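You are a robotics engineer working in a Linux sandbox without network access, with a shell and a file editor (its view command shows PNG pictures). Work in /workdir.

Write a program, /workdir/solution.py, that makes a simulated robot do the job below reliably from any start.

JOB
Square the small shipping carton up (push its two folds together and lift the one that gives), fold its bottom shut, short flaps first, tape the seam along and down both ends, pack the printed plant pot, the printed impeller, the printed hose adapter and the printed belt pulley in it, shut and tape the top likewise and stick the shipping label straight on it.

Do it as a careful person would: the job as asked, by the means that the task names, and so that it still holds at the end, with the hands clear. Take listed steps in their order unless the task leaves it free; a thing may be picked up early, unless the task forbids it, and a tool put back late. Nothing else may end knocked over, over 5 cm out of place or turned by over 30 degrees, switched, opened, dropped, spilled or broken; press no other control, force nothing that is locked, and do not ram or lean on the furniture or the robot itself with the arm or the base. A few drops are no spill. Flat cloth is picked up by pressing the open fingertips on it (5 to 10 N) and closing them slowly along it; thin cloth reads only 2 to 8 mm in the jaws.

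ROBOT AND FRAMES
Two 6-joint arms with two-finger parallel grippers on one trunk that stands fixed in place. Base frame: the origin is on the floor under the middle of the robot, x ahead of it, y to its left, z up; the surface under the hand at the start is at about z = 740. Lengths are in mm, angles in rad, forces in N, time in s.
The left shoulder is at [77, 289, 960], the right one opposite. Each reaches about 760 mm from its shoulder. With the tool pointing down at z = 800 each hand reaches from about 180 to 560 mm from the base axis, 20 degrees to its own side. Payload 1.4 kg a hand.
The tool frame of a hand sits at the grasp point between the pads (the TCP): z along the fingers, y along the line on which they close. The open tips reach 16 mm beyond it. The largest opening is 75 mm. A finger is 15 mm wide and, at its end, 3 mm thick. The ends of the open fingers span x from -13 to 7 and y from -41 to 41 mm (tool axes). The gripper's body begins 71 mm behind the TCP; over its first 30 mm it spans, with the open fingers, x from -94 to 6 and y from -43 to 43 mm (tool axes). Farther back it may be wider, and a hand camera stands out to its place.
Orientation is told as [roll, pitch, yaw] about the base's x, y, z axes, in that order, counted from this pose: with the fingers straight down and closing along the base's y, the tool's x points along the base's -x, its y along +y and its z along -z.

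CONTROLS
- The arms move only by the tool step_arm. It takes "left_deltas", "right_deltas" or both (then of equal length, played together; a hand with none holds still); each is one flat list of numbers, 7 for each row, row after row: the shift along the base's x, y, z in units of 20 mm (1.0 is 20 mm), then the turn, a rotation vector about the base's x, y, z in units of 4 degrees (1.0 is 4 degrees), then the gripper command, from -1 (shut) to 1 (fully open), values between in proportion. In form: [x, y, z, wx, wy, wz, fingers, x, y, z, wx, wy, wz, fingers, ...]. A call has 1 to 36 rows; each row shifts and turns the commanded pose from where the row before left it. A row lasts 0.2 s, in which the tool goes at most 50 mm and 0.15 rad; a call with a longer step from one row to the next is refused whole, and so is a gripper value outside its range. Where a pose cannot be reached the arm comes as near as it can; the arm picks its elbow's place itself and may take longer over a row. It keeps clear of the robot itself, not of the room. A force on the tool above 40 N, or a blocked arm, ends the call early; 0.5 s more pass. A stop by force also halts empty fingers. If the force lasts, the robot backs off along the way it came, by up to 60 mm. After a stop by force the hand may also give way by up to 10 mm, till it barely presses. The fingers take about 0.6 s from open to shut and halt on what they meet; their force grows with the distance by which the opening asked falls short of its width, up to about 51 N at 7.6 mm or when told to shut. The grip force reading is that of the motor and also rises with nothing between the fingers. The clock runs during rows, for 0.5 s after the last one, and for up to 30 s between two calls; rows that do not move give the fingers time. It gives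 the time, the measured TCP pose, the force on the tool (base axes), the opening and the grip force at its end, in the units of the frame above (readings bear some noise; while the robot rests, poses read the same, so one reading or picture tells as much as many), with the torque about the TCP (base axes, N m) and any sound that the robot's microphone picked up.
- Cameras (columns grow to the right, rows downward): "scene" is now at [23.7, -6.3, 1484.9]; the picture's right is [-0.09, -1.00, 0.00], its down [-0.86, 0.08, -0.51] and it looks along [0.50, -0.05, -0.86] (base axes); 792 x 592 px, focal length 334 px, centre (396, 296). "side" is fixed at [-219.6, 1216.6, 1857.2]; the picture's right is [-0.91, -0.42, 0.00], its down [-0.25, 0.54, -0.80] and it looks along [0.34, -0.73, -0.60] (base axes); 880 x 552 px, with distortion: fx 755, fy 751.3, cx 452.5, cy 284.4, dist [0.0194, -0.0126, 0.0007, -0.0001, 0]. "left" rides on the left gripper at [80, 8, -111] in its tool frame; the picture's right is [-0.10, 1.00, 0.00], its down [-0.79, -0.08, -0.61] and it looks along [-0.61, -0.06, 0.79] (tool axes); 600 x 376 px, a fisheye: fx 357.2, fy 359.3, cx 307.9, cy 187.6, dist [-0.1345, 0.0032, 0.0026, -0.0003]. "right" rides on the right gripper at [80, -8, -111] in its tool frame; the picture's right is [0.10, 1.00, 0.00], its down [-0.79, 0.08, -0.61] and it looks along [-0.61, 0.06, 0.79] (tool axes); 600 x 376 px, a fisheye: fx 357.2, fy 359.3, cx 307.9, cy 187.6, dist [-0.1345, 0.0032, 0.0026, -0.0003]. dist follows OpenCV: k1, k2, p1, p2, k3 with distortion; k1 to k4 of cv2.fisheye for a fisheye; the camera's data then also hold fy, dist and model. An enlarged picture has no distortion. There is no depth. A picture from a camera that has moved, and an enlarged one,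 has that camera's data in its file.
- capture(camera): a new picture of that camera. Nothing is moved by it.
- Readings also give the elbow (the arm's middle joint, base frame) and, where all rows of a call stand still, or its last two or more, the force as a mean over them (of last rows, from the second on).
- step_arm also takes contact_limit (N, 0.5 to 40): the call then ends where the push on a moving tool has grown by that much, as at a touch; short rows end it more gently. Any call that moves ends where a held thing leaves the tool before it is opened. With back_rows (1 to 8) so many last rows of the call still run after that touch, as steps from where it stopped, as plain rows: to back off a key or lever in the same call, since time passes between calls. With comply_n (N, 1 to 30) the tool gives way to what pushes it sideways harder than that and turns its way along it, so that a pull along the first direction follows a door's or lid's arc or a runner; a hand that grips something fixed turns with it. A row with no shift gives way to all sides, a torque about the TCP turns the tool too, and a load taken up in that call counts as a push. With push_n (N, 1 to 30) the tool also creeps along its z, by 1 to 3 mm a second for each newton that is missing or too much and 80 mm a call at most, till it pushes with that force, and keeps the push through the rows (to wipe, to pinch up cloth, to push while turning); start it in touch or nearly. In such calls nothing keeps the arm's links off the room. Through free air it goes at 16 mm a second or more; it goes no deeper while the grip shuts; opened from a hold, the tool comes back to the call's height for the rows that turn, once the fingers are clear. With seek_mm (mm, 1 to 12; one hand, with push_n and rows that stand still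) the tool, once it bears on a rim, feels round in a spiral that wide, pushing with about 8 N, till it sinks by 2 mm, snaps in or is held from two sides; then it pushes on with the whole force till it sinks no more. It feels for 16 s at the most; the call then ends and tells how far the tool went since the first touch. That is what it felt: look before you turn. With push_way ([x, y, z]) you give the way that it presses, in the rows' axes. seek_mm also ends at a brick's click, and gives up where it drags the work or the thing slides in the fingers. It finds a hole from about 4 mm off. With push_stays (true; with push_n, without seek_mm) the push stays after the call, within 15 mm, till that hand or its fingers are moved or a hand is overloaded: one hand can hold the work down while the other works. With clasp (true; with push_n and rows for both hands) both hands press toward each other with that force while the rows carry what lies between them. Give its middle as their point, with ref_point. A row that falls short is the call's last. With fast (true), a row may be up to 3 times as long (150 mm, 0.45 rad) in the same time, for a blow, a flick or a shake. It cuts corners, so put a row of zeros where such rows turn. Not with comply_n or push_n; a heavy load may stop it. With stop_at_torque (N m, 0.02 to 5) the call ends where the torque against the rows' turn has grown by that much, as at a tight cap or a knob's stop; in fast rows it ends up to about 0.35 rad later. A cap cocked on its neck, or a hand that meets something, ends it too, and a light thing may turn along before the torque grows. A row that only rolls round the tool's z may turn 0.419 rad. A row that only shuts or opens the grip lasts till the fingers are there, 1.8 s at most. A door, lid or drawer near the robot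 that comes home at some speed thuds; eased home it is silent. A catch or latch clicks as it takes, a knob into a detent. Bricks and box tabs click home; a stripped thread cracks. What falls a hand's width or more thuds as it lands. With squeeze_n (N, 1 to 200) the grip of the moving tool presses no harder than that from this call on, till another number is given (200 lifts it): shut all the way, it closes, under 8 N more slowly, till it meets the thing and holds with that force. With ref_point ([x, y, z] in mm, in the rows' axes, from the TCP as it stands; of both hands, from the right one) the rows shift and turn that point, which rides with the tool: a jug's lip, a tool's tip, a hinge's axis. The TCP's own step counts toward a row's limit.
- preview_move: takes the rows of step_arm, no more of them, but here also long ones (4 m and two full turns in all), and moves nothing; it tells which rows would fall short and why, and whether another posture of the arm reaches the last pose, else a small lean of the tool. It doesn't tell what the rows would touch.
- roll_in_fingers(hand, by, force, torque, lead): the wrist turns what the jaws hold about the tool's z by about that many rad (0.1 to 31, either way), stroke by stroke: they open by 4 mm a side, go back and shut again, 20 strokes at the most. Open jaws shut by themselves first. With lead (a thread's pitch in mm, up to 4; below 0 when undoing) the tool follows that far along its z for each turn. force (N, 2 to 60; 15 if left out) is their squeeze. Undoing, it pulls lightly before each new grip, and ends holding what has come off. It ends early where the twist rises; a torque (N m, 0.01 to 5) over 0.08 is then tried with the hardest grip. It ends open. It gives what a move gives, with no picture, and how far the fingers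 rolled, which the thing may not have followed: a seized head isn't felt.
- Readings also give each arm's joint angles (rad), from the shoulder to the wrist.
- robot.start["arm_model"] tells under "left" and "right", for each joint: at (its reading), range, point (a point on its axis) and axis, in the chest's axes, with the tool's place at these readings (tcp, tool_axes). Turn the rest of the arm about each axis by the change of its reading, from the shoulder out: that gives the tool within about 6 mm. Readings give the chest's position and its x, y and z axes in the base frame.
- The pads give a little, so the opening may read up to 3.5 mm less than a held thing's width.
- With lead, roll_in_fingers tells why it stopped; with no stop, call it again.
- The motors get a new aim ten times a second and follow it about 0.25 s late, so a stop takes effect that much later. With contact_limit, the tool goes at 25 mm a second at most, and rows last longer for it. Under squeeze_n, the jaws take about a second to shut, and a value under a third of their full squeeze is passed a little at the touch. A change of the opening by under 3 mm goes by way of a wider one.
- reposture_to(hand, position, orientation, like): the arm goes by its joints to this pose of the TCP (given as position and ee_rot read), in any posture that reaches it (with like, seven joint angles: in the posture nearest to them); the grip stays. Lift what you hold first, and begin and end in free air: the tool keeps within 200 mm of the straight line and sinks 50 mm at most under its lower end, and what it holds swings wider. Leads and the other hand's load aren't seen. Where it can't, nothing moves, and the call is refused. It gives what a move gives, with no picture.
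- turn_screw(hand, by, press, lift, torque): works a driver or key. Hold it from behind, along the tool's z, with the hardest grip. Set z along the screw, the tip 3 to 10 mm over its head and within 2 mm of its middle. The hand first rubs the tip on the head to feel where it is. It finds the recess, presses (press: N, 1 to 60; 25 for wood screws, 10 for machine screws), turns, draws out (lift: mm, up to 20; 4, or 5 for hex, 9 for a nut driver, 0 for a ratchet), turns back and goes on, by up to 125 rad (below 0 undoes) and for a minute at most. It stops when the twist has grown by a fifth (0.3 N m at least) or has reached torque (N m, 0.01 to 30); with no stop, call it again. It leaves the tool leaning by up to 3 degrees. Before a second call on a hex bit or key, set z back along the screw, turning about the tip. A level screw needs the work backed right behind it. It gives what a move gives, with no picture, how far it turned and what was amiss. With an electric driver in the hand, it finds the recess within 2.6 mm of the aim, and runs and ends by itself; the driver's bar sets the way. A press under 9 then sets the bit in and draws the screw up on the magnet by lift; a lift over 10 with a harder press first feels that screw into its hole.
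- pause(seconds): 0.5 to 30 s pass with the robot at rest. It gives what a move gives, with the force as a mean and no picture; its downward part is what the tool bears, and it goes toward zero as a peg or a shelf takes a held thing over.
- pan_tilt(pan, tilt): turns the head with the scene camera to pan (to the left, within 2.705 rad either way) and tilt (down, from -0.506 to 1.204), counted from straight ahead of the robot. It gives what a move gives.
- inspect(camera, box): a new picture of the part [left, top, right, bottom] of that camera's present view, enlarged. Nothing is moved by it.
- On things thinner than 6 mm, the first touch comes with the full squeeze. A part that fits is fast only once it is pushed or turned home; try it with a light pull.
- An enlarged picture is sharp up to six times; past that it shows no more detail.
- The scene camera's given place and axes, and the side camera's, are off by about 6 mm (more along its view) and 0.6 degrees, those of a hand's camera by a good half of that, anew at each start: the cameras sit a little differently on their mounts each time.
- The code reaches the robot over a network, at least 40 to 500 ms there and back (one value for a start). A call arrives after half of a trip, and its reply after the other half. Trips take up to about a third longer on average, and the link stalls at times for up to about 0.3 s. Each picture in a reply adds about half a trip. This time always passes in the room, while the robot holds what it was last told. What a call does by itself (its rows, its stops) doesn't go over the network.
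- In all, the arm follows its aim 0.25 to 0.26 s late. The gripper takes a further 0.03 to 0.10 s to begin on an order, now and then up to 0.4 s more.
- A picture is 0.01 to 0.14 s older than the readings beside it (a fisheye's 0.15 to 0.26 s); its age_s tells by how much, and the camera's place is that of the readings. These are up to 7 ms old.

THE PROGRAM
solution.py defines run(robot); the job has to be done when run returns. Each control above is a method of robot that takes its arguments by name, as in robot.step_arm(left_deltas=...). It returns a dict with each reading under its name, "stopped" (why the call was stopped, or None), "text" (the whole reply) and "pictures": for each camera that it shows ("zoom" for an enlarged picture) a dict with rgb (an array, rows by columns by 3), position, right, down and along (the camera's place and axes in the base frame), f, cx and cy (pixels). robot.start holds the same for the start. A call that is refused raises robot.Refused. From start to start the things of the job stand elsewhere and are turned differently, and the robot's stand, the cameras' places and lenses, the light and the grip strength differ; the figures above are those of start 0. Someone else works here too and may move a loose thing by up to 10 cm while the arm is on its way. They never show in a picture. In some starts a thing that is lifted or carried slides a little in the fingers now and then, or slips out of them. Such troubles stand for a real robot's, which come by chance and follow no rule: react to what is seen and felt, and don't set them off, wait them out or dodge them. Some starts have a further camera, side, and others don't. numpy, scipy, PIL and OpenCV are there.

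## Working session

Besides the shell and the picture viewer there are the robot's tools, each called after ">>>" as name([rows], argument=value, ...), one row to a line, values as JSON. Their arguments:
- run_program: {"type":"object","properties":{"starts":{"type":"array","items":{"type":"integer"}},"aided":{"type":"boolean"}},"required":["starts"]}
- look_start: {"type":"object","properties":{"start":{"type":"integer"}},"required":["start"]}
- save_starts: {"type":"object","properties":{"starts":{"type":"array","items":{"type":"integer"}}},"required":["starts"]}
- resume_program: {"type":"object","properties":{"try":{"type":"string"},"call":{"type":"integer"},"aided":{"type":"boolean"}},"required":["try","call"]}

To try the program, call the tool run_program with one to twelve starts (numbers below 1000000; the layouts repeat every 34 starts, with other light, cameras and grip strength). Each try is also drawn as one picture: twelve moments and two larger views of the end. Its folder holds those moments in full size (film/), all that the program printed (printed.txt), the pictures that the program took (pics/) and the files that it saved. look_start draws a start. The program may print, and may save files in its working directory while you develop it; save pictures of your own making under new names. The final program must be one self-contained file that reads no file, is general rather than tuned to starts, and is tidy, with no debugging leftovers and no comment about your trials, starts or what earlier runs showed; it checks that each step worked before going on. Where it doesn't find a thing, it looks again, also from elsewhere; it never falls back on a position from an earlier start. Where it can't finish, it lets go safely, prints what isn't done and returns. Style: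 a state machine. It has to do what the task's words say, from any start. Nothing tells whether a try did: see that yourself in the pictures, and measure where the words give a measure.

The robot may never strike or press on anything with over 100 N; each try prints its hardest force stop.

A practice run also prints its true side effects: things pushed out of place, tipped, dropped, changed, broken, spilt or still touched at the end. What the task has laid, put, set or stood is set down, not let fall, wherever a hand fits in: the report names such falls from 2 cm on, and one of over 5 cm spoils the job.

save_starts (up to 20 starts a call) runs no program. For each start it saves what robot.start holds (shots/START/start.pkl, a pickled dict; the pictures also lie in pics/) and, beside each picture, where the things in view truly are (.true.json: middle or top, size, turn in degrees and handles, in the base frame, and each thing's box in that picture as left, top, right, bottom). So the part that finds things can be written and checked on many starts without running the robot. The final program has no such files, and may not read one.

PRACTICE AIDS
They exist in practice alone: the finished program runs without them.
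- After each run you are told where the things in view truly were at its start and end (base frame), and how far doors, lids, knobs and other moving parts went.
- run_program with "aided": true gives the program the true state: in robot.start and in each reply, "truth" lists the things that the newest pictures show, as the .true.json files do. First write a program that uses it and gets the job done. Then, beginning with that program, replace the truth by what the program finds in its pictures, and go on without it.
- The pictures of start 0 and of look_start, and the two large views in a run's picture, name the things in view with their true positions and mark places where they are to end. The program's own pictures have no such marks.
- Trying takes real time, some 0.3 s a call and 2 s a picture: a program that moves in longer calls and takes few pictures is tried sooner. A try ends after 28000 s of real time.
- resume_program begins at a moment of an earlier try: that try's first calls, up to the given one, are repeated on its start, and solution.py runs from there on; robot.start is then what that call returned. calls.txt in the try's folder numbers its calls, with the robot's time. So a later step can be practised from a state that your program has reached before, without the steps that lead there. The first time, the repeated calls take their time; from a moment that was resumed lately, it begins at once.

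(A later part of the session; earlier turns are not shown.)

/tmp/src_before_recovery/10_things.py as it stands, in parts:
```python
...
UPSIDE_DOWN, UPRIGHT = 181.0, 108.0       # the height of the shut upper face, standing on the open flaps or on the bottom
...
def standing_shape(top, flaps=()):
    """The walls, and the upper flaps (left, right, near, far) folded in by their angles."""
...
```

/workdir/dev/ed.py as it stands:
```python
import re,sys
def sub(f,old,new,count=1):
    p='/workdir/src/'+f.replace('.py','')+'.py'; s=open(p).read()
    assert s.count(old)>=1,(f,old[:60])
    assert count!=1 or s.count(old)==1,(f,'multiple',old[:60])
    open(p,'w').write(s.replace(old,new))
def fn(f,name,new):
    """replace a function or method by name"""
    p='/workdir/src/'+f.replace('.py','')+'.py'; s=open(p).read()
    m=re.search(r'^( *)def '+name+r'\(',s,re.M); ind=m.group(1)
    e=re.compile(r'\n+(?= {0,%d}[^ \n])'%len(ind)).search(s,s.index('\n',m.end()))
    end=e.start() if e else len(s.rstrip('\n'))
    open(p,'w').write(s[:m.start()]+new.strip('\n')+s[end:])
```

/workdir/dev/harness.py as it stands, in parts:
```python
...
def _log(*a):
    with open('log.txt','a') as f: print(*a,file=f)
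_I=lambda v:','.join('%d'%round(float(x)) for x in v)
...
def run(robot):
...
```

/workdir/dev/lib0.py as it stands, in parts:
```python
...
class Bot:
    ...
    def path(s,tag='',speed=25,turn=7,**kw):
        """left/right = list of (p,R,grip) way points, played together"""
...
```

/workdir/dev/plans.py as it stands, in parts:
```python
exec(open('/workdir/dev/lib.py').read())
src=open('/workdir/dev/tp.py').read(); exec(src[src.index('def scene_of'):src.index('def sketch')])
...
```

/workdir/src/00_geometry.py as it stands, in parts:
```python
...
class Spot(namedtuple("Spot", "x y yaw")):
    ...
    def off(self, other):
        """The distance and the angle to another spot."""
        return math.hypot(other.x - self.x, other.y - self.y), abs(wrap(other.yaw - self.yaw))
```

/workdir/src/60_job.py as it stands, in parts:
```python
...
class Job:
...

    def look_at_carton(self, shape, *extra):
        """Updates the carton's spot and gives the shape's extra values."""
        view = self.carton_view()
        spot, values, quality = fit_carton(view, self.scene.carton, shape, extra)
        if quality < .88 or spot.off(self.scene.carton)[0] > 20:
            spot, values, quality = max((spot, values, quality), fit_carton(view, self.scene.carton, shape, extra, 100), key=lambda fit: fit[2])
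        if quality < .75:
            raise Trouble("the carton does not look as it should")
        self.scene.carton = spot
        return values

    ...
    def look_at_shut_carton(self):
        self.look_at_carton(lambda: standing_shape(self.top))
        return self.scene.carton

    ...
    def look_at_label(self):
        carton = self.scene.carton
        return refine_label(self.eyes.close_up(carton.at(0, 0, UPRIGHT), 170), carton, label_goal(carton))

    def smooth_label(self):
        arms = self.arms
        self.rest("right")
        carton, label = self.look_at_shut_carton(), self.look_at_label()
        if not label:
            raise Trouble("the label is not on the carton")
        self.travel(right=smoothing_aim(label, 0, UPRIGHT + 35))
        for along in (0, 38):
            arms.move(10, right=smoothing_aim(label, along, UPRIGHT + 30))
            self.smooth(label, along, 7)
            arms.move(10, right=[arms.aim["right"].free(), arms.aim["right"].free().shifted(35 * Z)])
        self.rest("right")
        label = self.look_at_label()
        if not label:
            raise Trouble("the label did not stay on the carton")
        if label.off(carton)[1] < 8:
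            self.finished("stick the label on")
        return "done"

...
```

```bash
cd /workdir && sed -i "s/as f: print(\*a,file=f)/as f: f.write(' '.join(map(str,a))+'\\\\n')/" dev/harness.py && grep -n "f.write" dev/harness.py; ./mk none "job.undone=list(STEPS); job.hold=job.carried=job.fallen_in=None; job.retry='stick_label'; job.state='recover'; job.visits=Counter(); job.arms.command['right']=job.arms.command['right'].shifted(15*X)"
```

```text
7:    with open('log.txt','a') as f: f.write(' '.join(map(str,a))+'\n')
03:15:05
```

>>> resume_program(try="runs/062_start0", call=430)

```text
start 0: the program ran to its end; ended at 1000 s after 40 calls; force stops 0; side effects: none; picture: runs/066_start0/film.png
truly, at the start (base frame, mm): small shipping carton middle [407.0, -21.0, 742.0], turned -72.0 degrees; printed plant pot middle [387.0, 366.0, 764.0], turned 66.0 degrees; small shipping carton inside top [364.0, -34.0, 818.0], turned -72.0 degrees; printed impeller middle [389.0, 205.0, 753.0], turned 149.0 degrees; printed hose adapter middle [301.0, -304.0, 759.0], turned -127.0 degrees; printed belt pulley middle [286.0, -426.0, 751.0], turned -105.0 degrees; shipping label middle [524.0, 278.0, 815.0], turned -57.0 degrees; small shipping carton back bottom flap middle [368.0, -191.0, 751.0], turned to 0.0 degrees (shut 90.0, open 0.0); small shipping carton front bottom flap middle [322.0, -48.0, 742.0], turned to 0.0 degrees (shut 90.0, open 0.0); small shipping carton left bottom flap middle [315.0, -13.0, 748.0], turned to 0.0 degrees (shut 90.0, open 0.0); small shipping carton back wall middle [453.0, -163.0, 751.0], turned to 178.0 degrees (shut 90.0, open 0.0); small shipping carton left wall middle [396.0, 13.0, 748.0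], turned to 2.0 degrees (shut 90.0, open 0.0); small shipping carton left top flap middle [477.0, 39.0, 748.0], turned to 0.0 degrees (shut 90.0, open 0.0); small shipping carton back top flap middle [537.0, -136.0, 751.0], turned to 0.0 degrees (shut 90.0, open 0.0); small shipping carton front top flap middle [491.0, 7.0, 742.0], turned to 0.0 degrees (shut 90.0, open 0.0); label feeder middle [546.0, 292.0, 777.0], turned -57.0 degrees
truly, at the end (base frame, mm): small shipping carton middle [513.0, -18.0, 792.0], turned -43.0 degrees; shipping label middle [445.0, -85.0, 845.0], turned -134.0 degrees
truly, parts that move: small shipping carton back bottom flap turns from 90 (shut) to 0 (open) degrees: 0 at the start, 0 to 0 on the way, 0 at the end; small shipping carton front bottom flap turns from 90 (shut) to 0 (open) degrees: 0 at the start, 0 to 0 on the way, 0 at the end; small shipping carton left bottom flap turns from 90 (shut) to 0 (open) degrees: 0 at the start, 0 to 89.7 on the way, 89.7 at the end; small shipping carton back wall turns from 90 (shut) to 0 (open) degrees: 178 at the start, 90.5 to 178 on the way, 90.5 at the end; small shipping carton left wall turns from 90 (shut) to 0 (open) degrees: 2 at the start, 2 to 89.5 on the way, 89.5 at the end; small shipping carton left top flap turns from 90 (shut) to 0 (open) degrees: 0 at the start, 0 to 96.5 on the way, 95.6 at the end; small shipping carton back top flap turns from 90 (shut) to 0 (open) degrees: 0 at the start, 0 to 90.8 on the way, 90.7 at the end; small shipping carton front top flap turns from 90 (shut) to 0 (open) degrees: 0 at the start, 0 to 90.7 on the way, 90.6 at the end
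```

```bash
cd /workdir; ./lg 066 start0 | grep -v "tou |" | tail -38 | cut -c1-150
```

```text
=== /workdir/runs/066_start0
resumed /workdir/runs/064_start0/snap_430_stick_label.pkl 0.0 stick_label
== recover call 430
#432 926s draw_back:116 dra |l 405,206,985 e-2,2,-4 F1,0,-2 w0.2
#433 930s let_go:102 tra |l 392,301,1217 e-2,1,-3 F2,-2,0 w0.2
   > resync left -2,1,-3 -> 0,1,-1 time_s: 931.3 left_position: [378.1, 300.8, 1223.1] left_ee_
#435 932s let_go:102 tra |r 380,-303,1217 e-14,-3,-3 F-1,0,-1 w55.8
   > resync right -14,-3,-3 -> -1,0,-3 time_s: 933.2 left_position: [378.1, 300.7, 1223.1] left_ee_
== stick_label call 436
   > fit_carton #437 461,-76,137 [] q0.99 | 
#438 939s stick_labe:741 tra |l 385,-37,937 e1,0,4 F2,0,-4 w0.2
   > fit_carton #439 458,-73,137 [] q0.88 | 
   > refine_label #440 [418.  -60.6 136.6] from [416.  -67.9 136.7] | None 
#441 943s stick_labe:749 sti |l 413,-66,947 e-1,-1,-1 F-1,1,-1 w0.2
#442 947s stick_labe:750 sti |l 414,-67,869 e0,-1,2 F0,0,2 w0.2
   > refine_label #443 [441.9 -83.7 135.6] from [448.3 -88.8 136.7] | None 
#444 951s stick_labe:754 tra |r 471,-111,888 e2,-1,0 F1,0,2 w0.0
#448 956s smooth:787 smo |r 471,-111,841 e2,-1,-1 F2,0,7 w0.0
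#449 957s stick_labe:756 fin |l 415,-68,870 e0,-2,3 F0,1,1 w8.5
#450 964s stick_labe:757 sti |l 378,-30,947 e0,1,-4 F-5,6,-3 w8.5
#451 968s stick_labe:758 tra |l 397,300,1218 e3,0,-2 F0,-3,-7 w8.5
#452 970s stick_labe:759 sti |r 468,-112,872 e-1,-2,-4 F-1,0,-1 w0.0
== smooth_label call 452
#453 974s smooth_lab:768 tra |r 394,-299,1219 e0,1,-1 F1,1,0 w0.0
   > fit_carton #454 460,-75,137 [] q0.79 | 
   > fit_carton #454 460,-75,137 [] q0.79 | 
   > refine_label #455 [441.8 -83.4 136.2] from [447.7 -88.5 137. ] | None 
#456 979s smooth_lab:772 tra |r 442,-88,885 e0,-5,2 F6,3,0 w0.0
#457 980s smooth_lab:774 smo |r 443,-86,881 e1,-3,3 F1,0,3 w0.0
#461 985s smooth:787 smo |r 443,-85,840 e1,-1,-1 F-4,-1,6 w0.0
#462 987s smooth_lab:776 smo |r 441,-85,875 e-1,-2,-1 F-1,-1,-2 w0.0
#463 988s smooth_lab:774 smo |r 413,-57,878 e-2,0,0 F4,1,-1 w0.0
#467 994s smooth:787 smo |r 414,-57,840 e0,0,-1 F4,2,6 w0.0
#468 996s smooth_lab:776 smo |r 414,-58,874 e-1,-1,-2 F0,0,-1 w0.0
#469 1000s smooth_lab:777 tra |r 393,-300,1221 e-1,0,1 F1,1,2 w0.0
   > refine_label #470 [441.9 -83.2 136. ] from [447.7 -88.5 137. ] | None 
##  Not done: square the carton up; fold its bottom shut; tape its bottom; pack the parts; fold its top shut; tape its top; put the tape gun back
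== end done
```

```bash
cd /workdir && cat > /tmp/e.py <<'E'
import sys; sys.path.insert(0,'/workdir/dev')
from ed import *
J='60_job'
sub(J,'def look_at_carton(self, shape, *extra):','def look_at_carton(self, shape, *extra, least=.75):')
sub(J,'if quality < .75:','if quality < least:')
sub(J,'''        carton, label = self.look_at_shut_carton(), self.look_at_label()
''','''        self.look_at_carton(lambda: standing_shape(UPRIGHT), least=.6)
        label = self.look_at_label()
''')
sub(J,'if label.off(carton)[1] < 8:','if label.off(self.scene.carton)[1] < 8:')
E
python3 /tmp/e.py; ./mk none ""; cat > sm <<'E'
#!/bin/bash
# sm run...   one-line-per-state summary
for r in "$@"; do for d in /workdir/runs/${r}_*; do echo "=== $(basename $d): $(grep -o '^== [a-zA-Z_]*' $d/log.txt | cut -c4- | sed 's/fold_short_flaps/S/;s/fold_long_flaps/L/;s/make_room/mr/;s/survey/sv/;s/turn_over/to/;s/stand_up/su/;s/fetch_gun/fg/;s/check_tape/ct/;s/spread_flaps/sp/;s/return_gun/rg/;s/fetch_label/fl/;s/stick_label/sl/;s/smooth_label/sm/;s/recover/!/' | tr '\n' ' ')"
awk '/^#[0-9]/{n=$1} /^## |Error|stopped in/{print "    " n, substr($0,1,150)}' $d/log.txt | head -${N:-7}; done; done
E
chmod +x sm
```

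```text
03:17:45
```

>>> run_program(starts=[1,2,3,5,6,9,13,22], aided=true)

```text
start 1: the program ran to its end; ended at 224 s after 170 calls; force stops 3, the hardest at 40 N; side effects: none; picture: runs/067_start1/film.png
truly, at the start (base frame, mm): small shipping carton middle [350.0, 69.0, 742.0], turned -3.0 degrees; printed plant pot middle [328.0, 434.0, 764.0], turned -4.0 degrees; small shipping carton inside top [347.0, 25.0, 818.0], turned -3.0 degrees; printed impeller middle [262.0, 307.0, 753.0], turned 165.0 degrees; printed hose adapter middle [394.0, -203.0, 759.0], turned -132.0 degrees; printed belt pulley middle [313.0, -378.0, 751.0], turned 34.0 degrees; shipping label middle [364.0, 294.0, 815.0], turned -72.0 degrees; small shipping carton left bottom flap middle [309.0, -13.0, 748.0], turned to 0.0 degrees (shut 90.0, open 0.0); small shipping carton front bottom flap middle [344.0, -19.0, 742.0], turned to 0.0 degrees (shut 90.0, open 0.0); small shipping carton left wall middle [314.0, 71.0, 748.0], turned to 2.0 degrees (shut 90.0, open 0.0); small shipping carton left top flap middle [319.0, 156.0, 748.0], turned to 0.0 degrees (shut 90.0, open 0.0); small shipping carton front top flap middle [355.0, 158.0, 742.0], turned to 0.0 degrees (shut 90.0, open 0.0); label feeder middle [388.0, 302.0, 777.0], turned -72.0 degrees; small shipping carton back bottom flap middle [494.0, -28.0, 751.0], turned to 0.0 degrees (shut 90.0, open 0.0); small shipping carton back wall middle [499.0, 60.0, 751.0], turned to 178.0 degrees (shut 90.0, open 0.0); small shipping carton back top flap middle [504.0, 149.0, 751.0], turned to 0.0 degrees (shut 90.0, open 0.0)
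truly, at the end (base frame, mm): small shipping carton middle [350.0, 69.0, 742.0], turned -3.0 degrees; printed plant pot middle [328.0, 434.0, 764.0], turned -4.0 degrees; small shipping carton inside top [347.0, 25.0, 818.0], turned -3.0 degrees; printed impeller middle [262.0, 307.0, 753.0], turned 165.0 degrees; printed hose adapter middle [394.0, -203.0, 759.0], turned -132.0 degrees; printed belt pulley middle [313.0, -378.0, 751.0], turned 34.0 degrees; shipping label middle [364.0, 294.0, 815.0], turned -72.0 degrees; label feeder middle [388.0, 302.0, 777.0], turned -72.0 degrees
truly, parts that move: small shipping carton left bottom flap turns from 90 (shut) to 0 (open) degrees: 0 at the start, 0 to 0 on the way, 0 at the end; small shipping carton front bottom flap turns from 90 (shut) to 0 (open) degrees: 0 at the start, 0 to 0 on the way, 0 at the end; small shipping carton left wall turns from 90 (shut) to 0 (open) degrees: 2 at the start, 2 to 2 on the way, 2 at the end; small shipping carton left top flap turns from 90 (shut) to 0 (open) degrees: 0 at the start, 0 to 0 on the way, 0 at the end; small shipping carton front top flap turns from 90 (shut) to 0 (open) degrees: 0 at the start, 0 to 0 on the way, 0 at the end; small shipping carton back bottom flap turns from 90 (shut) to 0 (open) degrees: 0 at the start, 0 to 0 on the way, 0 at the end; small shipping carton back wall turns from 90 (shut) to 0 (open) degrees: 178 at the start, 178 to 178 on the way, 178 at the end; small shipping carton back top flap turns from 90 (shut) to 0 (open) degrees: 0 at the start, 0 to 0 on the way, 0 at the end

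start 2: the program ran to its end; ended at 1032 s after 473 calls; force stops 0; side effects: none; picture: runs/067_start2/film.png
truly, at the start (base frame, mm): small shipping carton middle [454.0, 68.0, 742.0], turned -83.0 degrees; printed plant pot middle [372.0, 417.0, 764.0], turned 140.0 degrees; small shipping carton inside top [410.0, 63.0, 818.0], turned -83.0 degrees; printed impeller middle [326.0, 281.0, 753.0], turned 72.0 degrees; printed hose adapter middle [308.0, -216.0, 759.0], turned -133.0 degrees; printed belt pulley middle [347.0, -343.0, 751.0], turned 57.0 degrees; shipping label middle [501.0, 313.0, 815.0], turned -60.0 degrees; label feeder middle [524.0, 326.0, 777.0], turned -60.0 degrees; small shipping carton back bottom flap middle [384.0, -91.0, 751.0], turned to 0.0 degrees (shut 90.0, open 0.0); small shipping carton left bottom flap middle [366.0, 93.0, 748.0], turned to 0.0 degrees (shut 90.0, open 0.0); small shipping carton left wall middle [450.0, 103.0, 748.0], turned to 2.0 degrees (shut 90.0, open 0.0); small shipping carton front bottom flap middle [366.0, 57.0, 742.0], turned to 0.0 degrees (shut 90.0, open 0.0); small shipping carton right bottom flap middle [391.0, -126.0, 744.0], turned to -0.0 degrees (shut 90.0, open 0.0); small shipping carton left top flap middle [534.0, 113.0, 748.0], turned to 0.0 degrees (shut 90.0, open 0.0); small shipping carton back wall middle [472.0, -81.0, 751.0], turned to 178.0 degrees (shut 90.0, open 0.0); new nozzle middle [520.0, 486.0, 764.0], turned -90.0 degrees
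truly, at the end (base frame, mm): small shipping carton middle [396.0, -132.0, 866.0], turned -42.0 degrees; printed plant pot middle [372.0, 417.0, 764.0], turned 140.0 degrees; small shipping carton inside top [448.0, -75.0, 911.0], turned -42.0 degrees; printed impeller middle [326.0, 281.0, 753.0], turned 72.0 degrees; printed hose adapter middle [317.0, -417.0, 759.0], turned 169.0 degrees; printed belt pulley middle [347.0, -343.0, 751.0], turned 57.0 degrees; shipping label middle [501.0, 313.0, 815.0], turned -60.0 degrees; small shipping carton front bottom flap middle [422.0, -104.0, 917.0], turned to 90.8 degrees (shut 90.0, open 0.0); small shipping carton right bottom flap middle [503.0, -126.0, 908.0], turned to 98.4 degrees (shut 90.0, open 0.0); small shipping carton back bottom flap middle [474.0, -47.0, 917.0], turned to 90.8 degrees (shut 90.0, open 0.0); small shipping carton left bottom flap middle [393.0, -26.0, 907.0], turned to 99.1 degrees (shut 90.0, open 0.0); small shipping carton right wall middle [531.0, -151.0, 866.0], turned to 89.7 degrees (shut 90.0, open 0.0)
truly, parts that move: small shipping carton back bottom flap turns from 90 (shut) to 0 (open) degrees: 0 at the start, -0.6 to 91 on the way, 90.8 at the end; small shipping carton left bottom flap turns from 90 (shut) to 0 (open) degrees: 0 at the start, 0 to 164.3 on the way, 99.1 at the end; small shipping carton left wall turns from 90 (shut) to 0 (open) degrees: 2 at the start, 2 to 89.7 on the way, 89.7 at the end; small shipping carton front bottom flap turns from 90 (shut) to 0 (open) degrees: 0 at the start, -0.1 to 90.9 on the way, 90.8 at the end; small shipping carton right bottom flap turns from 90 (shut) to 0 (open) degrees: -0 at the start, -0 to 160.7 on the way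, 98.4 at the end; small shipping carton left top flap turns from 90 (shut) to 0 (open) degrees: 0 at the start, 0 to 0.4 on the way, 0.2 at the end; small shipping carton back wall turns from 90 (shut) to 0 (open) degrees: 178 at the start, 45 to 178 on the way, 90.3 at the end; small shipping carton right wall turns from 90 (shut) to 0 (open) degrees: 2 at the start, 2 to 135 on the way, 89.7 at the end

start 3: the program ran to its end; ended at 208 s after 112 calls; force stops 0; side effects: none; picture: runs/067_start3/film.png
truly, at the start (base frame, mm): small shipping carton middle [519.0, 15.0, 742.0], turned -102.0 degrees; printed plant pot middle [420.0, 312.0, 764.0], turned 91.0 degrees; small shipping carton inside top [476.0, 24.0, 818.0], turned -102.0 degrees; printed impeller middle [529.0, 199.0, 753.0], turned 3.0 degrees; printed hose adapter middle [406.0, -279.0, 759.0], turned 134.0 degrees; printed belt pulley middle [431.0, -377.0, 751.0], turned -23.0 degrees; shipping label middle [636.0, 269.0, 815.0], turned -54.0 degrees; steel thumb nut middle [450.0, 600.0, 749.0], turned -90.0 degrees; small shipping carton back bottom flap middle [402.0, -114.0, 751.0], turned to 0.0 degrees (shut 90.0, open 0.0); cooling duct middle [455.0, 482.0, 750.0], turned -90.0 degrees; small shipping carton right bottom flap middle [399.0, -149.0, 744.0], turned to -0.0 degrees (shut 90.0, open 0.0); small shipping carton back wall middle [489.0, -132.0, 751.0], turned to 178.0 degrees (shut 90.0, open 0.0); small shipping carton front bottom flap middle [432.0, 33.0, 742.0], turned to 0.0 degrees (shut 90.0, open 0.0); silicone heater cover middle [540.0, 470.0, 751.0], turned -90.0 degrees; small shipping carton left bottom flap middle [443.0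, 67.0, 748.0], turned to 0.0 degrees (shut 90.0, open 0.0); small shipping carton back top flap middle [576.0, -150.0, 751.0], turned to 0.0 degrees (shut 90.0, open 0.0)
truly, at the end (base frame, mm): small shipping carton middle [408.0, 51.0, 742.0], turned -58.0 degrees; printed plant pot middle [420.0, 312.0, 764.0], turned 91.0 degrees; small shipping carton inside top [371.0, 27.0, 818.0], turned -58.0 degrees; printed impeller middle [529.0, 199.0, 753.0], turned 3.0 degrees; printed hose adapter middle [391.0, -463.0, 759.0], turned 58.0 degrees; printed belt pulley middle [431.0, -377.0, 751.0], turned -23.0 degrees; shipping label middle [636.0, 269.0, 815.0], turned -54.0 degrees; small shipping carton back bottom flap middle [357.0, -33.0, 889.0], turned to 0.0 degrees (shut 90.0, open 0.0); small shipping carton back top flap middle [507.0, 62.0, 889.0], turned to 0.0 degrees (shut 90.0, open 0.0); small shipping carton left top flap middle [432.0, 172.0, 816.0], turned to 0.4 degrees (shut 90.0, open 0.0); small shipping carton right bottom flap middle [408.0, -107.0, 815.0], turned to 1.3 degrees (shut 90.0, open 0.0)
truly, parts that move: small shipping carton back bottom flap turns from 90 (shut) to 0 (open) degrees: 0 at the start, 0 to 0 on the way, 0 at the end; small shipping carton right bottom flap turns from 90 (shut) to 0 (open) degrees: -0 at the start, -0 to 2.1 on the way, 1.3 at the end; small shipping carton back wall turns from 90 (shut) to 0 (open) degrees: 178 at the start, 45 to 178 on the way, 107 at the end; small shipping carton front bottom flap turns from 90 (shut) to 0 (open) degrees: 0 at the start, -0.1 to 0.5 on the way, 0 at the end; small shipping carton left bottom flap turns from 90 (shut) to 0 (open) degrees: 0 at the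 start, 0 to 0.4 on the way, 0.4 at the end; small shipping carton back top flap turns from 90 (shut) to 0 (open) degrees: 0 at the start, 0 to 0 on the way, 0 at the end; small shipping carton front top flap turns from 90 (shut) to 0 (open) degrees: 0 at the start, 0 to 3.1 on the way, 1.2 at the end; small shipping carton left wall turns from 90 (shut) to 0 (open) degrees: 2 at the start, 2 to 135 on the way, 73 at the end

start 5: the program ran to its end; ended at 326 s after 182 calls; force stops 0; side effects: order box front bottom is still touched; picture: runs/067_start5/film.png
truly, at the start (base frame, mm): small shipping carton middle [503.0, -26.0, 742.0], turned -96.0 degrees; printed plant pot middle [554.0, 340.0, 764.0], turned 155.0 degrees; small shipping carton inside top [459.0, -21.0, 818.0], turned -96.0 degrees; printed impeller middle [500.0, 142.0, 753.0], turned 6.0 degrees; printed hose adapter middle [450.0, -344.0, 759.0], turned -80.0 degrees; printed belt pulley middle [471.0, -431.0, 751.0], turned -177.0 degrees; shipping label middle [618.0, 170.0, 815.0], turned -47.0 degrees; small shipping carton back bottom flap middle [398.0, -165.0, 751.0], turned to 0.0 degrees (shut 90.0, open 0.0); small shipping carton right bottom flap middle [398.0, -200.0, 744.0], turned to -0.0 degrees (shut 90.0, open 0.0); cooling duct middle [455.0, 432.0, 750.0], turned -90.0 degrees; small shipping carton front bottom flap middle [415.0, -16.0, 742.0], turned to 0.0 degrees (shut 90.0, open 0.0); steel thumb nut middle [450.0, 550.0, 749.0], turned -90.0 degrees; small shipping carton back wall middle [487.0, -175.0, 751.0], turned to 178.0 degrees (shut 90.0, open 0.0); small shipping carton left bottom flap middle [422.0, 19.0, 748.0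], turned to 0.0 degrees (shut 90.0, open 0.0); small shipping carton left wall middle [507.0, 9.0, 748.0], turned to 2.0 degrees (shut 90.0, open 0.0); silicone heater cover middle [540.0, 420.0, 751.0], turned -90.0 degrees
truly, at the end (base frame, mm): small shipping carton middle [212.0, 4.0, 789.0], turned -90.0 degrees; printed plant pot middle [470.0, 322.0, 764.0], turned -176.0 degrees; small shipping carton inside top [246.0, 4.0, 871.0], turned -90.0 degrees; printed impeller middle [499.0, 236.0, 753.0], turned -11.0 degrees; printed hose adapter middle [447.0, -546.0, 759.0], turned -77.0 degrees; printed belt pulley middle [418.0, -460.0, 751.0], turned 176.0 degrees; shipping label middle [618.0, 170.0, 815.0], turned -47.0 degrees; small shipping carton left bottom flap middle [222.0, 110.0, 903.0], turned to 0.3 degrees (shut 90.0, open 0.0); small shipping carton right bottom flap middle [221.0, -114.0, 903.0], turned to -0.0 degrees (shut 90.0, open 0.0); small shipping carton back bottom flap middle [280.0, -7.0, 952.0], turned to 0.0 degrees (shut 90.0, open 0.0); small shipping carton left wall middle [273.0, 110.0, 835.0], turned to 85.6 degrees (shut 90.0, open 0.0); small shipping carton right wall middle [273.0, -114.0, 835.0], turned to 85.6 degrees (shut 90.0, open 0.0)
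truly, parts that move: small shipping carton back bottom flap turns from 90 (shut) to 0 (open) degrees: 0 at the start, 0 to 0 on the way, 0 at the end; small shipping carton right bottom flap turns from 90 (shut) to 0 (open) degrees: -0 at the start, -0 to -0 on the way, -0 at the end; small shipping carton front bottom flap turns from 90 (shut) to 0 (open) degrees: 0 at the start, -0.1 to 0.6 on the way, 0 at the end; small shipping carton back wall turns from 90 (shut) to 0 (open) degrees: 178 at the start, 45 to 178 on the way, 94.3 at the end; small shipping carton left bottom flap turns from 90 (shut) to 0 (open) degrees: 0 at the start, 0 to 0.4 on the way, 0.3 at the end; small shipping carton left wall turns from 90 (shut) to 0 (open) degrees: 2 at the start, 2 to 135 on the way, 85.6 at the end; small shipping carton left top flap turns from 90 (shut) to 0 (open) degrees: 0 at the start, 0 to 0.5 on the way, 0.5 at the end; small shipping carton front top flap turns from 90 (shut) to 0 (open) degrees: 0 at the start, 0 to 0.1 on the way, 0 at the end

start 6: the program ran to its end; ended at 211 s after 101 calls; force stops 0; side effects: none; picture: runs/067_start6/film.png
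truly, at the start (base frame, mm): small shipping carton middle [401.0, 91.0, 742.0], turned -95.0 degrees; printed plant pot middle [284.0, 305.0, 764.0], turned -40.0 degrees; small shipping carton inside top [356.0, 94.0, 818.0], turned -95.0 degrees; printed impeller middle [260.0, 405.0, 753.0], turned -136.0 degrees; printed hose adapter middle [389.0, -214.0, 759.0], turned 6.0 degrees; printed belt pulley middle [286.0, -284.0, 751.0], turned 129.0 degrees; shipping label middle [550.0, 304.0, 815.0], turned -46.0 degrees; small shipping carton back bottom flap middle [300.0, -52.0, 751.0], turned to 0.0 degrees (shut 90.0, open 0.0); small shipping carton right bottom flap middle [302.0, -87.0, 744.0], turned to -0.0 degrees (shut 90.0, open 0.0); small shipping carton left bottom flap middle [319.0, 132.0, 748.0], turned to 0.0 degrees (shut 90.0, open 0.0); small shipping carton back wall middle [389.0, -59.0, 751.0], turned to 178.0 degrees (shut 90.0, open 0.0); small shipping carton left wall middle [404.0, 126.0, 748.0], turned to 2.0 degrees (shut 90.0, open 0.0); small shipping carton right wall middle [386.0, -94.0, 744.0], turned to 2.0 degrees (shut 90.0, open 0.0); small shipping carton front bottom flap middle [312.0, 98.0, 742.0], turned to 0.0 degrees (shut 90.0, open 0.0); small shipping carton left top flap middle [488.0, 119.0, 748.0], turned to 0.0 degrees (shut 90.0, open 0.0); small shipping carton back top flap middle [478.0, -66.0, 751.0], turned to 0.0 degrees (shut 90.0, open 0.0)
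truly, at the end (base frame, mm): small shipping carton middle [357.0, 179.0, 742.0], turned -100.0 degrees; printed plant pot middle [288.0, 326.0, 764.0], turned -44.0 degrees; small shipping carton inside top [313.0, 187.0, 818.0], turned -100.0 degrees; printed impeller middle [260.0, 405.0, 753.0], turned -136.0 degrees; printed hose adapter middle [439.0, -473.0, 759.0], turned -64.0 degrees; printed belt pulley middle [286.0, -284.0, 751.0], turned 129.0 degrees; shipping label middle [550.0, 304.0, 815.0], turned -46.0 degrees; small shipping carton left wall middle [365.0, 226.0, 785.0], turned to 31.6 degrees (shut 90.0, open 0.0); small shipping carton left top flap middle [449.0, 211.0, 784.0], turned to 0.4 degrees (shut 90.0, open 0.0); small shipping carton left bottom flap middle [282.0, 241.0, 784.0], turned to 0.4 degrees (shut 90.0, open 0.0)
truly, parts that move: small shipping carton back bottom flap turns from 90 (shut) to 0 (open) degrees: 0 at the start, 0 to 0 on the way, 0 at the end; small shipping carton right bottom flap turns from 90 (shut) to 0 (open) degrees: -0 at the start, -0 to -0 on the way, 0 at the end; small shipping carton left bottom flap turns from 90 (shut) to 0 (open) degrees: 0 at the start, 0 to 0.5 on the way, 0.4 at the end; small shipping carton back wall turns from 90 (shut) to 0 (open) degrees: 178 at the start, 45 to 178 on the way, 148.4 at the end; small shipping carton left wall turns from 90 (shut) to 0 (open) degrees: 2 at the start, 2 to 91.7 on the way, 31.6 at the end; small shipping carton right wall turns from 90 (shut) to 0 (open) degrees: 2 at the start, 2 to 135 on the way, 31.6 at the end; small shipping carton front bottom flap turns from 90 (shut) to 0 (open) degrees: 0 at the start, -0.1 to 0.4 on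 the way, 0.4 at the end; small shipping carton left top flap turns from 90 (shut) to 0 (open) degrees: 0 at the start, 0 to 0.4 on the way, 0.4 at the end

start 9: the program ran to its end; ended at 198 s after 121 calls; force stops 0; side effects: none; picture: runs/067_start9/film.png
truly, at the start (base frame, mm): small shipping carton middle [380.0, 35.0, 742.0], turned -90.0 degrees; printed plant pot middle [262.0, 386.0, 764.0], turned -70.0 degrees; small shipping carton inside top [335.0, 35.0, 818.0], turned -90.0 degrees; printed impeller middle [272.0, 264.0, 753.0], turned -128.0 degrees; printed hose adapter middle [229.0, -287.0, 759.0], turned 144.0 degrees; printed belt pulley middle [264.0, -362.0, 751.0], turned -97.0 degrees; shipping label middle [492.0, 257.0, 815.0], turned -45.0 degrees; small shipping carton back bottom flap middle [291.0, -115.0, 751.0], turned to 0.0 degrees (shut 90.0, open 0.0); small shipping carton back wall middle [380.0, -115.0, 751.0], turned to 178.0 degrees (shut 90.0, open 0.0); small shipping carton back top flap middle [469.0, -115.0, 751.0], turned to 0.0 degrees (shut 90.0, open 0.0); small shipping carton left bottom flap middle [295.0, 70.0, 748.0], turned to 0.0 degrees (shut 90.0, open 0.0); small shipping carton left wall middle [380.0, 70.0, 748.0], turned to 2.0 degrees (shut 90.0, open 0.0); label feeder middle [511.0, 276.0, 777.0], turned -45.0 degrees; small shipping carton front bottom flap middle [291.0, 35.0, 742.0], turned to 0.0 degrees (shut 90.0, open 0.0); small shipping carton left top flap middle [465.0, 70.0, 748.0], turned to 0.0 degrees (shut 90.0, open 0.0); small shipping carton front top flap middle [469.0, 35.0, 742.0], turned to 0.0 degrees (shut 90.0, open 0.0)
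truly, at the end (base frame, mm): small shipping carton middle [433.0, 49.0, 742.0], turned -84.0 degrees; printed plant pot middle [262.0, 386.0, 764.0], turned -70.0 degrees; small shipping carton inside top [389.0, 44.0, 818.0], turned -84.0 degrees; printed impeller middle [272.0, 264.0, 753.0], turned -128.0 degrees; printed hose adapter middle [463.0, -489.0, 759.0], turned -173.0 degrees; printed belt pulley middle [264.0, -362.0, 751.0], turned -97.0 degrees; shipping label middle [492.0, 257.0, 815.0], turned -45.0 degrees; small shipping carton back bottom flap middle [349.0, -4.0, 889.0], turned to 0.0 degrees (shut 90.0, open 0.0); small shipping carton back wall middle [437.0, 5.0, 889.0], turned to 107.1 degrees (shut 90.0, open 0.0); small shipping carton right bottom flap middle [362.0, -93.0, 815.0], turned to 0.0 degrees (shut 90.0, open 0.0); small shipping carton left wall middle [424.0, 138.0, 816.0], turned to 72.9 degrees (shut 90.0, open 0.0); small shipping carton left bottom flap middle [339.0, 129.0, 816.0], turned to 0.4 degrees (shut 90.0, open 0.0)
truly, parts that move: small shipping carton back bottom flap turns from 90 (shut) to 0 (open) degrees: 0 at the start, 0 to 0 on the way, 0 at the end; small shipping carton back wall turns from 90 (shut) to 0 (open) degrees: 178 at the start, 45 to 178 on the way, 107.1 at the end; small shipping carton back top flap turns from 90 (shut) to 0 (open) degrees: 0 at the start, 0 to 0 on the way, 0 at the end; small shipping carton left bottom flap turns from 90 (shut) to 0 (open) degrees: 0 at the start, 0 to 0.4 on the way, 0.4 at the end; small shipping carton left wall turns from 90 (shut) to 0 (open) degrees: 2 at the start, 2 to 135 on the way, 72.9 at the end; small shipping carton front bottom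 flap turns from 90 (shut) to 0 (open) degrees: 0 at the start, -0.1 to 0.2 on the way, 0 at the end; small shipping carton left top flap turns from 90 (shut) to 0 (open) degrees: 0 at the start, 0 to 0.4 on the way, 0.4 at the end; small shipping carton front top flap turns from 90 (shut) to 0 (open) degrees: 0 at the start, 0 to 0.1 on the way, -0 at the end

start 13: the program ran to its end; ended at 324 s after 157 calls; force stops 3, the hardest at 40 N; side effects: none; picture: runs/067_start13/film.png
truly, at the start (base frame, mm): small shipping carton middle [438.0, 21.0, 742.0], turned -80.0 degrees; printed plant pot middle [398.0, 216.0, 764.0], turned 60.0 degrees; small shipping carton inside top [394.0, 13.0, 818.0], turned -80.0 degrees; printed impeller middle [641.0, -32.0, 753.0], turned -125.0 degrees; printed hose adapter middle [408.0, -299.0, 759.0], turned -51.0 degrees; printed belt pulley middle [387.0, -452.0, 751.0], turned 40.0 degrees; shipping label middle [581.0, 215.0, 815.0], turned -23.0 degrees; small shipping carton back bottom flap middle [377.0, -143.0, 751.0], turned to 0.0 degrees (shut 90.0, open 0.0); small shipping carton back wall middle [464.0, -127.0, 751.0], turned to 178.0 degrees (shut 90.0, open 0.0); cooling duct middle [405.0, 432.0, 750.0], turned -90.0 degrees; steel thumb nut middle [400.0, 550.0, 749.0], turned -90.0 degrees; small shipping carton front bottom flap middle [351.0, 5.0, 742.0], turned to 0.0 degrees (shut 90.0, open 0.0); small shipping carton back top flap middle [552.0, -112.0, 751.0], turned to 0.0 degrees (shut 90.0, open 0.0); small shipping carton left bottom flap middle [348.0, 40.0, 748.0], turned to 0.0 degrees (shut 90.0, open 0.0); silicone heater cover middle [490.0, 420.0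, 751.0], turned -90.0 degrees; small shipping carton left wall middle [432.0, 55.0, 748.0], turned to 2.0 degrees (shut 90.0, open 0.0)
truly, at the end (base frame, mm): small shipping carton middle [474.0, -51.0, 742.0], turned -105.0 degrees; printed plant pot middle [443.0, 269.0, 764.0], turned 54.0 degrees; small shipping carton inside top [431.0, -39.0, 818.0], turned -105.0 degrees; printed impeller middle [641.0, -32.0, 753.0], turned -125.0 degrees; printed hose adapter middle [342.0, -377.0, 759.0], turned -21.0 degrees; printed belt pulley middle [387.0, -452.0, 751.0], turned 40.0 degrees; shipping label middle [584.0, 211.0, 815.0], turned -20.0 degrees; small shipping carton back wall middle [475.0, -47.0, 895.0], turned to 88.3 degrees (shut 90.0, open 0.0); small shipping carton back bottom flap middle [389.0, -23.0, 895.0], turned to 0.0 degrees (shut 90.0, open 0.0); small shipping carton left bottom flap middle [422.0, 81.0, 819.0], turned to 0.3 degrees (shut 90.0, open 0.0); small shipping carton right wall middle [445.0, -157.0, 819.0], turned to 91.7 degrees (shut 90.0, open 0.0); small shipping carton right bottom flap middle [363.0, -134.0, 819.0], turned to -0.0 degrees (shut 90.0, open 0.0); small shipping carton back top flap middle [561.0, -70.0, 895.0], turned to 0.0 degrees (shut 90.0, open 0.0)
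truly, parts that move: small shipping carton back bottom flap turns from 90 (shut) to 0 (open) degrees: 0 at the start, 0 to 0 on the way, 0 at the end; small shipping carton back wall turns from 90 (shut) to 0 (open) degrees: 178 at the start, 45 to 178 on the way, 88.3 at the end; small shipping carton front bottom flap turns from 90 (shut) to 0 (open) degrees: 0 at the start, -0.1 to 0.7 on the way, 0.1 at the end; small shipping carton back top flap turns from 90 (shut) to 0 (open) degrees: 0 at the start, 0 to 0 on the way, 0 at the end; small shipping carton left bottom flap turns from 90 (shut) to 0 (open) degrees: 0 at the start, 0 to 0.4 on the way, 0.3 at the end; small shipping carton left wall turns from 90 (shut) to 0 (open) degrees: 2 at the start, 2 to 135 on the way, 91.7 at the end; small shipping carton front top flap turns from 90 (shut) to 0 (open) degrees: 0 at the start, 0 to 0.9 on the way, 0.9 at the end; small shipping carton left top flap turns from 90 (shut) to 0 (open) degrees: 0 at the start, 0 to 0.4 on the way, 0.4 at the end

start 22: the program ran to its end; ended at 343 s after 187 calls; force stops 0; side effects: none; picture: runs/067_start22/film.png
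truly, at the start (base frame, mm): small shipping carton middle [461.0, 41.0, 742.0], turned -66.0 degrees; printed plant pot middle [586.0, 282.0, 764.0], turned -90.0 degrees; small shipping carton inside top [421.0, 23.0, 818.0], turned -66.0 degrees; printed impeller middle [455.0, 256.0, 753.0], turned -103.0 degrees; printed hose adapter middle [480.0, -288.0, 759.0], turned -179.0 degrees; printed belt pulley middle [510.0, -374.0, 751.0], turned -4.0 degrees; shipping label middle [714.0, 262.0, 815.0], turned -10.0 degrees; small shipping carton back bottom flap middle [442.0, -132.0, 751.0], turned to 0.0 degrees (shut 90.0, open 0.0); cooling duct middle [455.0, 532.0, 750.0], turned -90.0 degrees; steel thumb nut middle [450.0, 650.0, 749.0], turned -90.0 degrees; small shipping carton front bottom flap middle [380.0, 5.0, 742.0], turned to 0.0 degrees (shut 90.0, open 0.0); small shipping carton left bottom flap middle [370.0, 39.0, 748.0], turned to 0.0 degrees (shut 90.0, open 0.0); small shipping carton back wall middle [523.0, -95.0, 751.0], turned to 178.0 degrees (shut 90.0, open 0.0); silicone heater cover middle [540.0, 520.0, 751.0], turned -90.0 degrees; small shipping carton left wall middle [447.0, 74.0, 748.0], turned to 2.0 degrees (shut 90.0, open 0.0); clogged nozzle middle [620.0, 534.0, 764.0], turned -90.0 degrees
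truly, at the end (base frame, mm): small shipping carton middle [361.0, 13.0, 866.0], turned -87.0 degrees; printed plant pot middle [527.0, 283.0, 764.0], turned -90.0 degrees; small shipping carton inside top [438.0, 17.0, 911.0], turned -87.0 degrees; printed impeller middle [455.0, 256.0, 753.0], turned -103.0 degrees; printed hose adapter middle [496.0, -388.0, 759.0], turned -147.0 degrees; printed belt pulley middle [547.0, -470.0, 751.0], turned 0.0 degrees; shipping label middle [714.0, 262.0, 815.0], turned -10.0 degrees; small shipping carton right bottom flap middle [443.0, -61.0, 904.0], turned to 104.1 degrees (shut 90.0, open 0.0); small shipping carton left bottom flap middle [433.0, 87.0, 907.0], turned to 98.8 degrees (shut 90.0, open 0.0); small shipping carton front bottom flap middle [360.0, 13.0, 955.0], turned to -1.5 degrees (shut 90.0, open 0.0); small shipping carton right wall middle [443.0, -98.0, 866.0], turned to 87.4 degrees (shut 90.0, open 0.0); small shipping carton left wall middle [433.0, 125.0, 866.0], turned to 87.4 degrees (shut 90.0, open 0.0); small shipping carton back bottom flap middle [516.0, 14.0, 955.0], turned to -1.5 degrees (shut 90.0, open 0.0)
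truly, parts that move: small shipping carton back bottom flap turns from 90 (shut) to 0 (open) degrees: 0 at the start, -1.5 to 0 on the way, -1.5 at the end; small shipping carton front bottom flap turns from 90 (shut) to 0 (open) degrees: 0 at the start, -1.5 to 0.5 on the way, -1.5 at the end; small shipping carton left bottom flap turns from 90 (shut) to 0 (open) degrees: 0 at the start, 0 to 163.2 on the way, 98.8 at the end; small shipping carton back wall turns from 90 (shut) to 0 (open) degrees: 178 at the start, 45 to 178 on the way, 92.6 at the end; small shipping carton left wall turns from 90 (shut) to 0 (open) degrees: 2 at the start, 2 to 135 on the way, 87.4 at the end; small shipping carton back top flap turns from 90 (shut) to 0 (open) degrees: 0 at the start, 0 to 1.1 on the way, 0.6 at the end; small shipping carton right bottom flap turns from 90 (shut) to 0 (open) degrees: -0 at the start, -0 to 171.7 on the way, 104.1 at the end; small shipping carton right wall turns from 90 (shut) to 0 (open) degrees: 2 at the start, 2 to 91.7 on the way, 87.4 at the end
```

```bash
cd /workdir; N=5 ./sm 067
```

```text
=== 067_start1: sv mr ! mr ! mr ! mr ! mr ! mr ! mr ! mr ! mr end 
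    #23 ##  make_room: the impeller was not under the hand
    #45 ##  make_room: the impeller was not under the hand
    #56    ! stopped in row 3 (left hand): the force on the tool passed its limit at 40 N (the readings are from after the stop); the commanded pose is now th
    #59 ##  make_room: the move ended early: stopped in row 3 (left hand): the force on the tool passed its limit at 40 N (the readings are from after the sto
    #70    ! stopped in row 4 (left hand): the force on the tool passed its limit at 40 N (the readings are from after the stop); the commanded pose is now th
=== 067_start13: sv mr align align square su ! su ! su ! su ! su ! su end 
    #94 ##  stand_up: nothing was felt where it should be
    #100    ! stopped in row 18 (left hand): the force on the tool passed its limit at 40 N (the readings are from after the stop); the commanded pose is now t
    #104 ##  stand_up: the move ended early: stopped in row 18 (left hand): the force on the tool passed its limit at 40 N (the readings are from after the sto
    #110    ! stopped in row 18 (left hand): the force on the tool passed its limit at 40 N (the readings are from after the stop); the commanded pose is now t
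    #114 ##  stand_up: the move ended early: stopped in row 18 (left hand): the force on the tool passed its limit at 40 N (the readings are from after the sto
=== 067_start2: sv mr align align square su su S fg L tape ! reL tape ! reL tape ! reL tape ! reL tape ! reL tape end 
    #159    ! stopped in row 16 (left hand): the arm was blocked (hand on something outside); the commanded pose is now the measured one
    #160 ##  tape: the move ended early: stopped in row 16 (left hand): the arm was blocked (hand on something outside); the commanded pose is now the measured
    #220    ! stopped in row 16 (left hand): the arm was blocked (hand on something outside); the commanded pose is now the measured one
    #221 ##  tape: the move ended early: stopped in row 16 (left hand): the arm was blocked (hand on something outside); the commanded pose is now the measured
    #280    ! stopped in row 16 (left hand): the arm was blocked (hand on something outside); the commanded pose is now the measured one
=== 067_start22: sv mr align align align square su su S fg ! fg ! fg ! fg ! fg ! fg end 
    #142 ##  fetch_gun: the right hand cannot reach [ 631. -347.  831.]
    #148 ##  fetch_gun: the right hand cannot reach [ 632. -347.  831.]
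    #155 ##  fetch_gun: the right hand cannot reach [ 631. -347.  831.]
    #162 ##  fetch_gun: the right hand cannot reach [ 631. -347.  831.]
    #169 ##  fetch_gun: the right hand cannot reach [ 631. -347.  831.]
=== 067_start3: sv mr align align square su ! su su ! su ! su ! su end 
    #64 ##  stand_up: the carton has been moved
    #81 ##  stand_up: the carton is not square
    #87 ##  stand_up: the carton is not square
    #94 ##  stand_up: the carton is not square
    #111 ##  Not done: square the carton up; fold its bottom shut; tape its bottom; pack the parts; fold its top shut; tape its top; put the tape gun back; sti
=== 067_start5: sv mr align align align square su su ! su ! su ! su ! su end 
    #148 ##  stand_up: the carton was not found
    #153 ##  stand_up: the carton was not found
    #159 ##  stand_up: the carton was not found
    #165 ##  stand_up: the carton was not found
    #181 ##  Not done: square the carton up; fold its bottom shut; tape its bottom; pack the parts; fold its top shut; tape its top; put the tape gun back; sti
=== 067_start6: sv mr align align align square ! align ! align ! align end 
    #64 ##  square: the move ended early: a pose was out of reach
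    #74 ##  align: the move ended early: a pose was out of reach
    #83 ##  align: the carton has been moved
    #100 ##  Not done: square the carton up; fold its bottom shut; tape its bottom; pack the parts; fold its top shut; tape its top; put the tape gun back; sti
=== 067_start9: sv mr align align align square su ! su ! su ! su ! su ! su end 
    #76 ##  stand_up: nothing was felt where it should be
    #82 ##  stand_up: the carton is not square
    #89 ##  stand_up: the carton is not square
    #96 ##  stand_up: the carton is not square
    #103 ##  stand_up: the carton is not square
```

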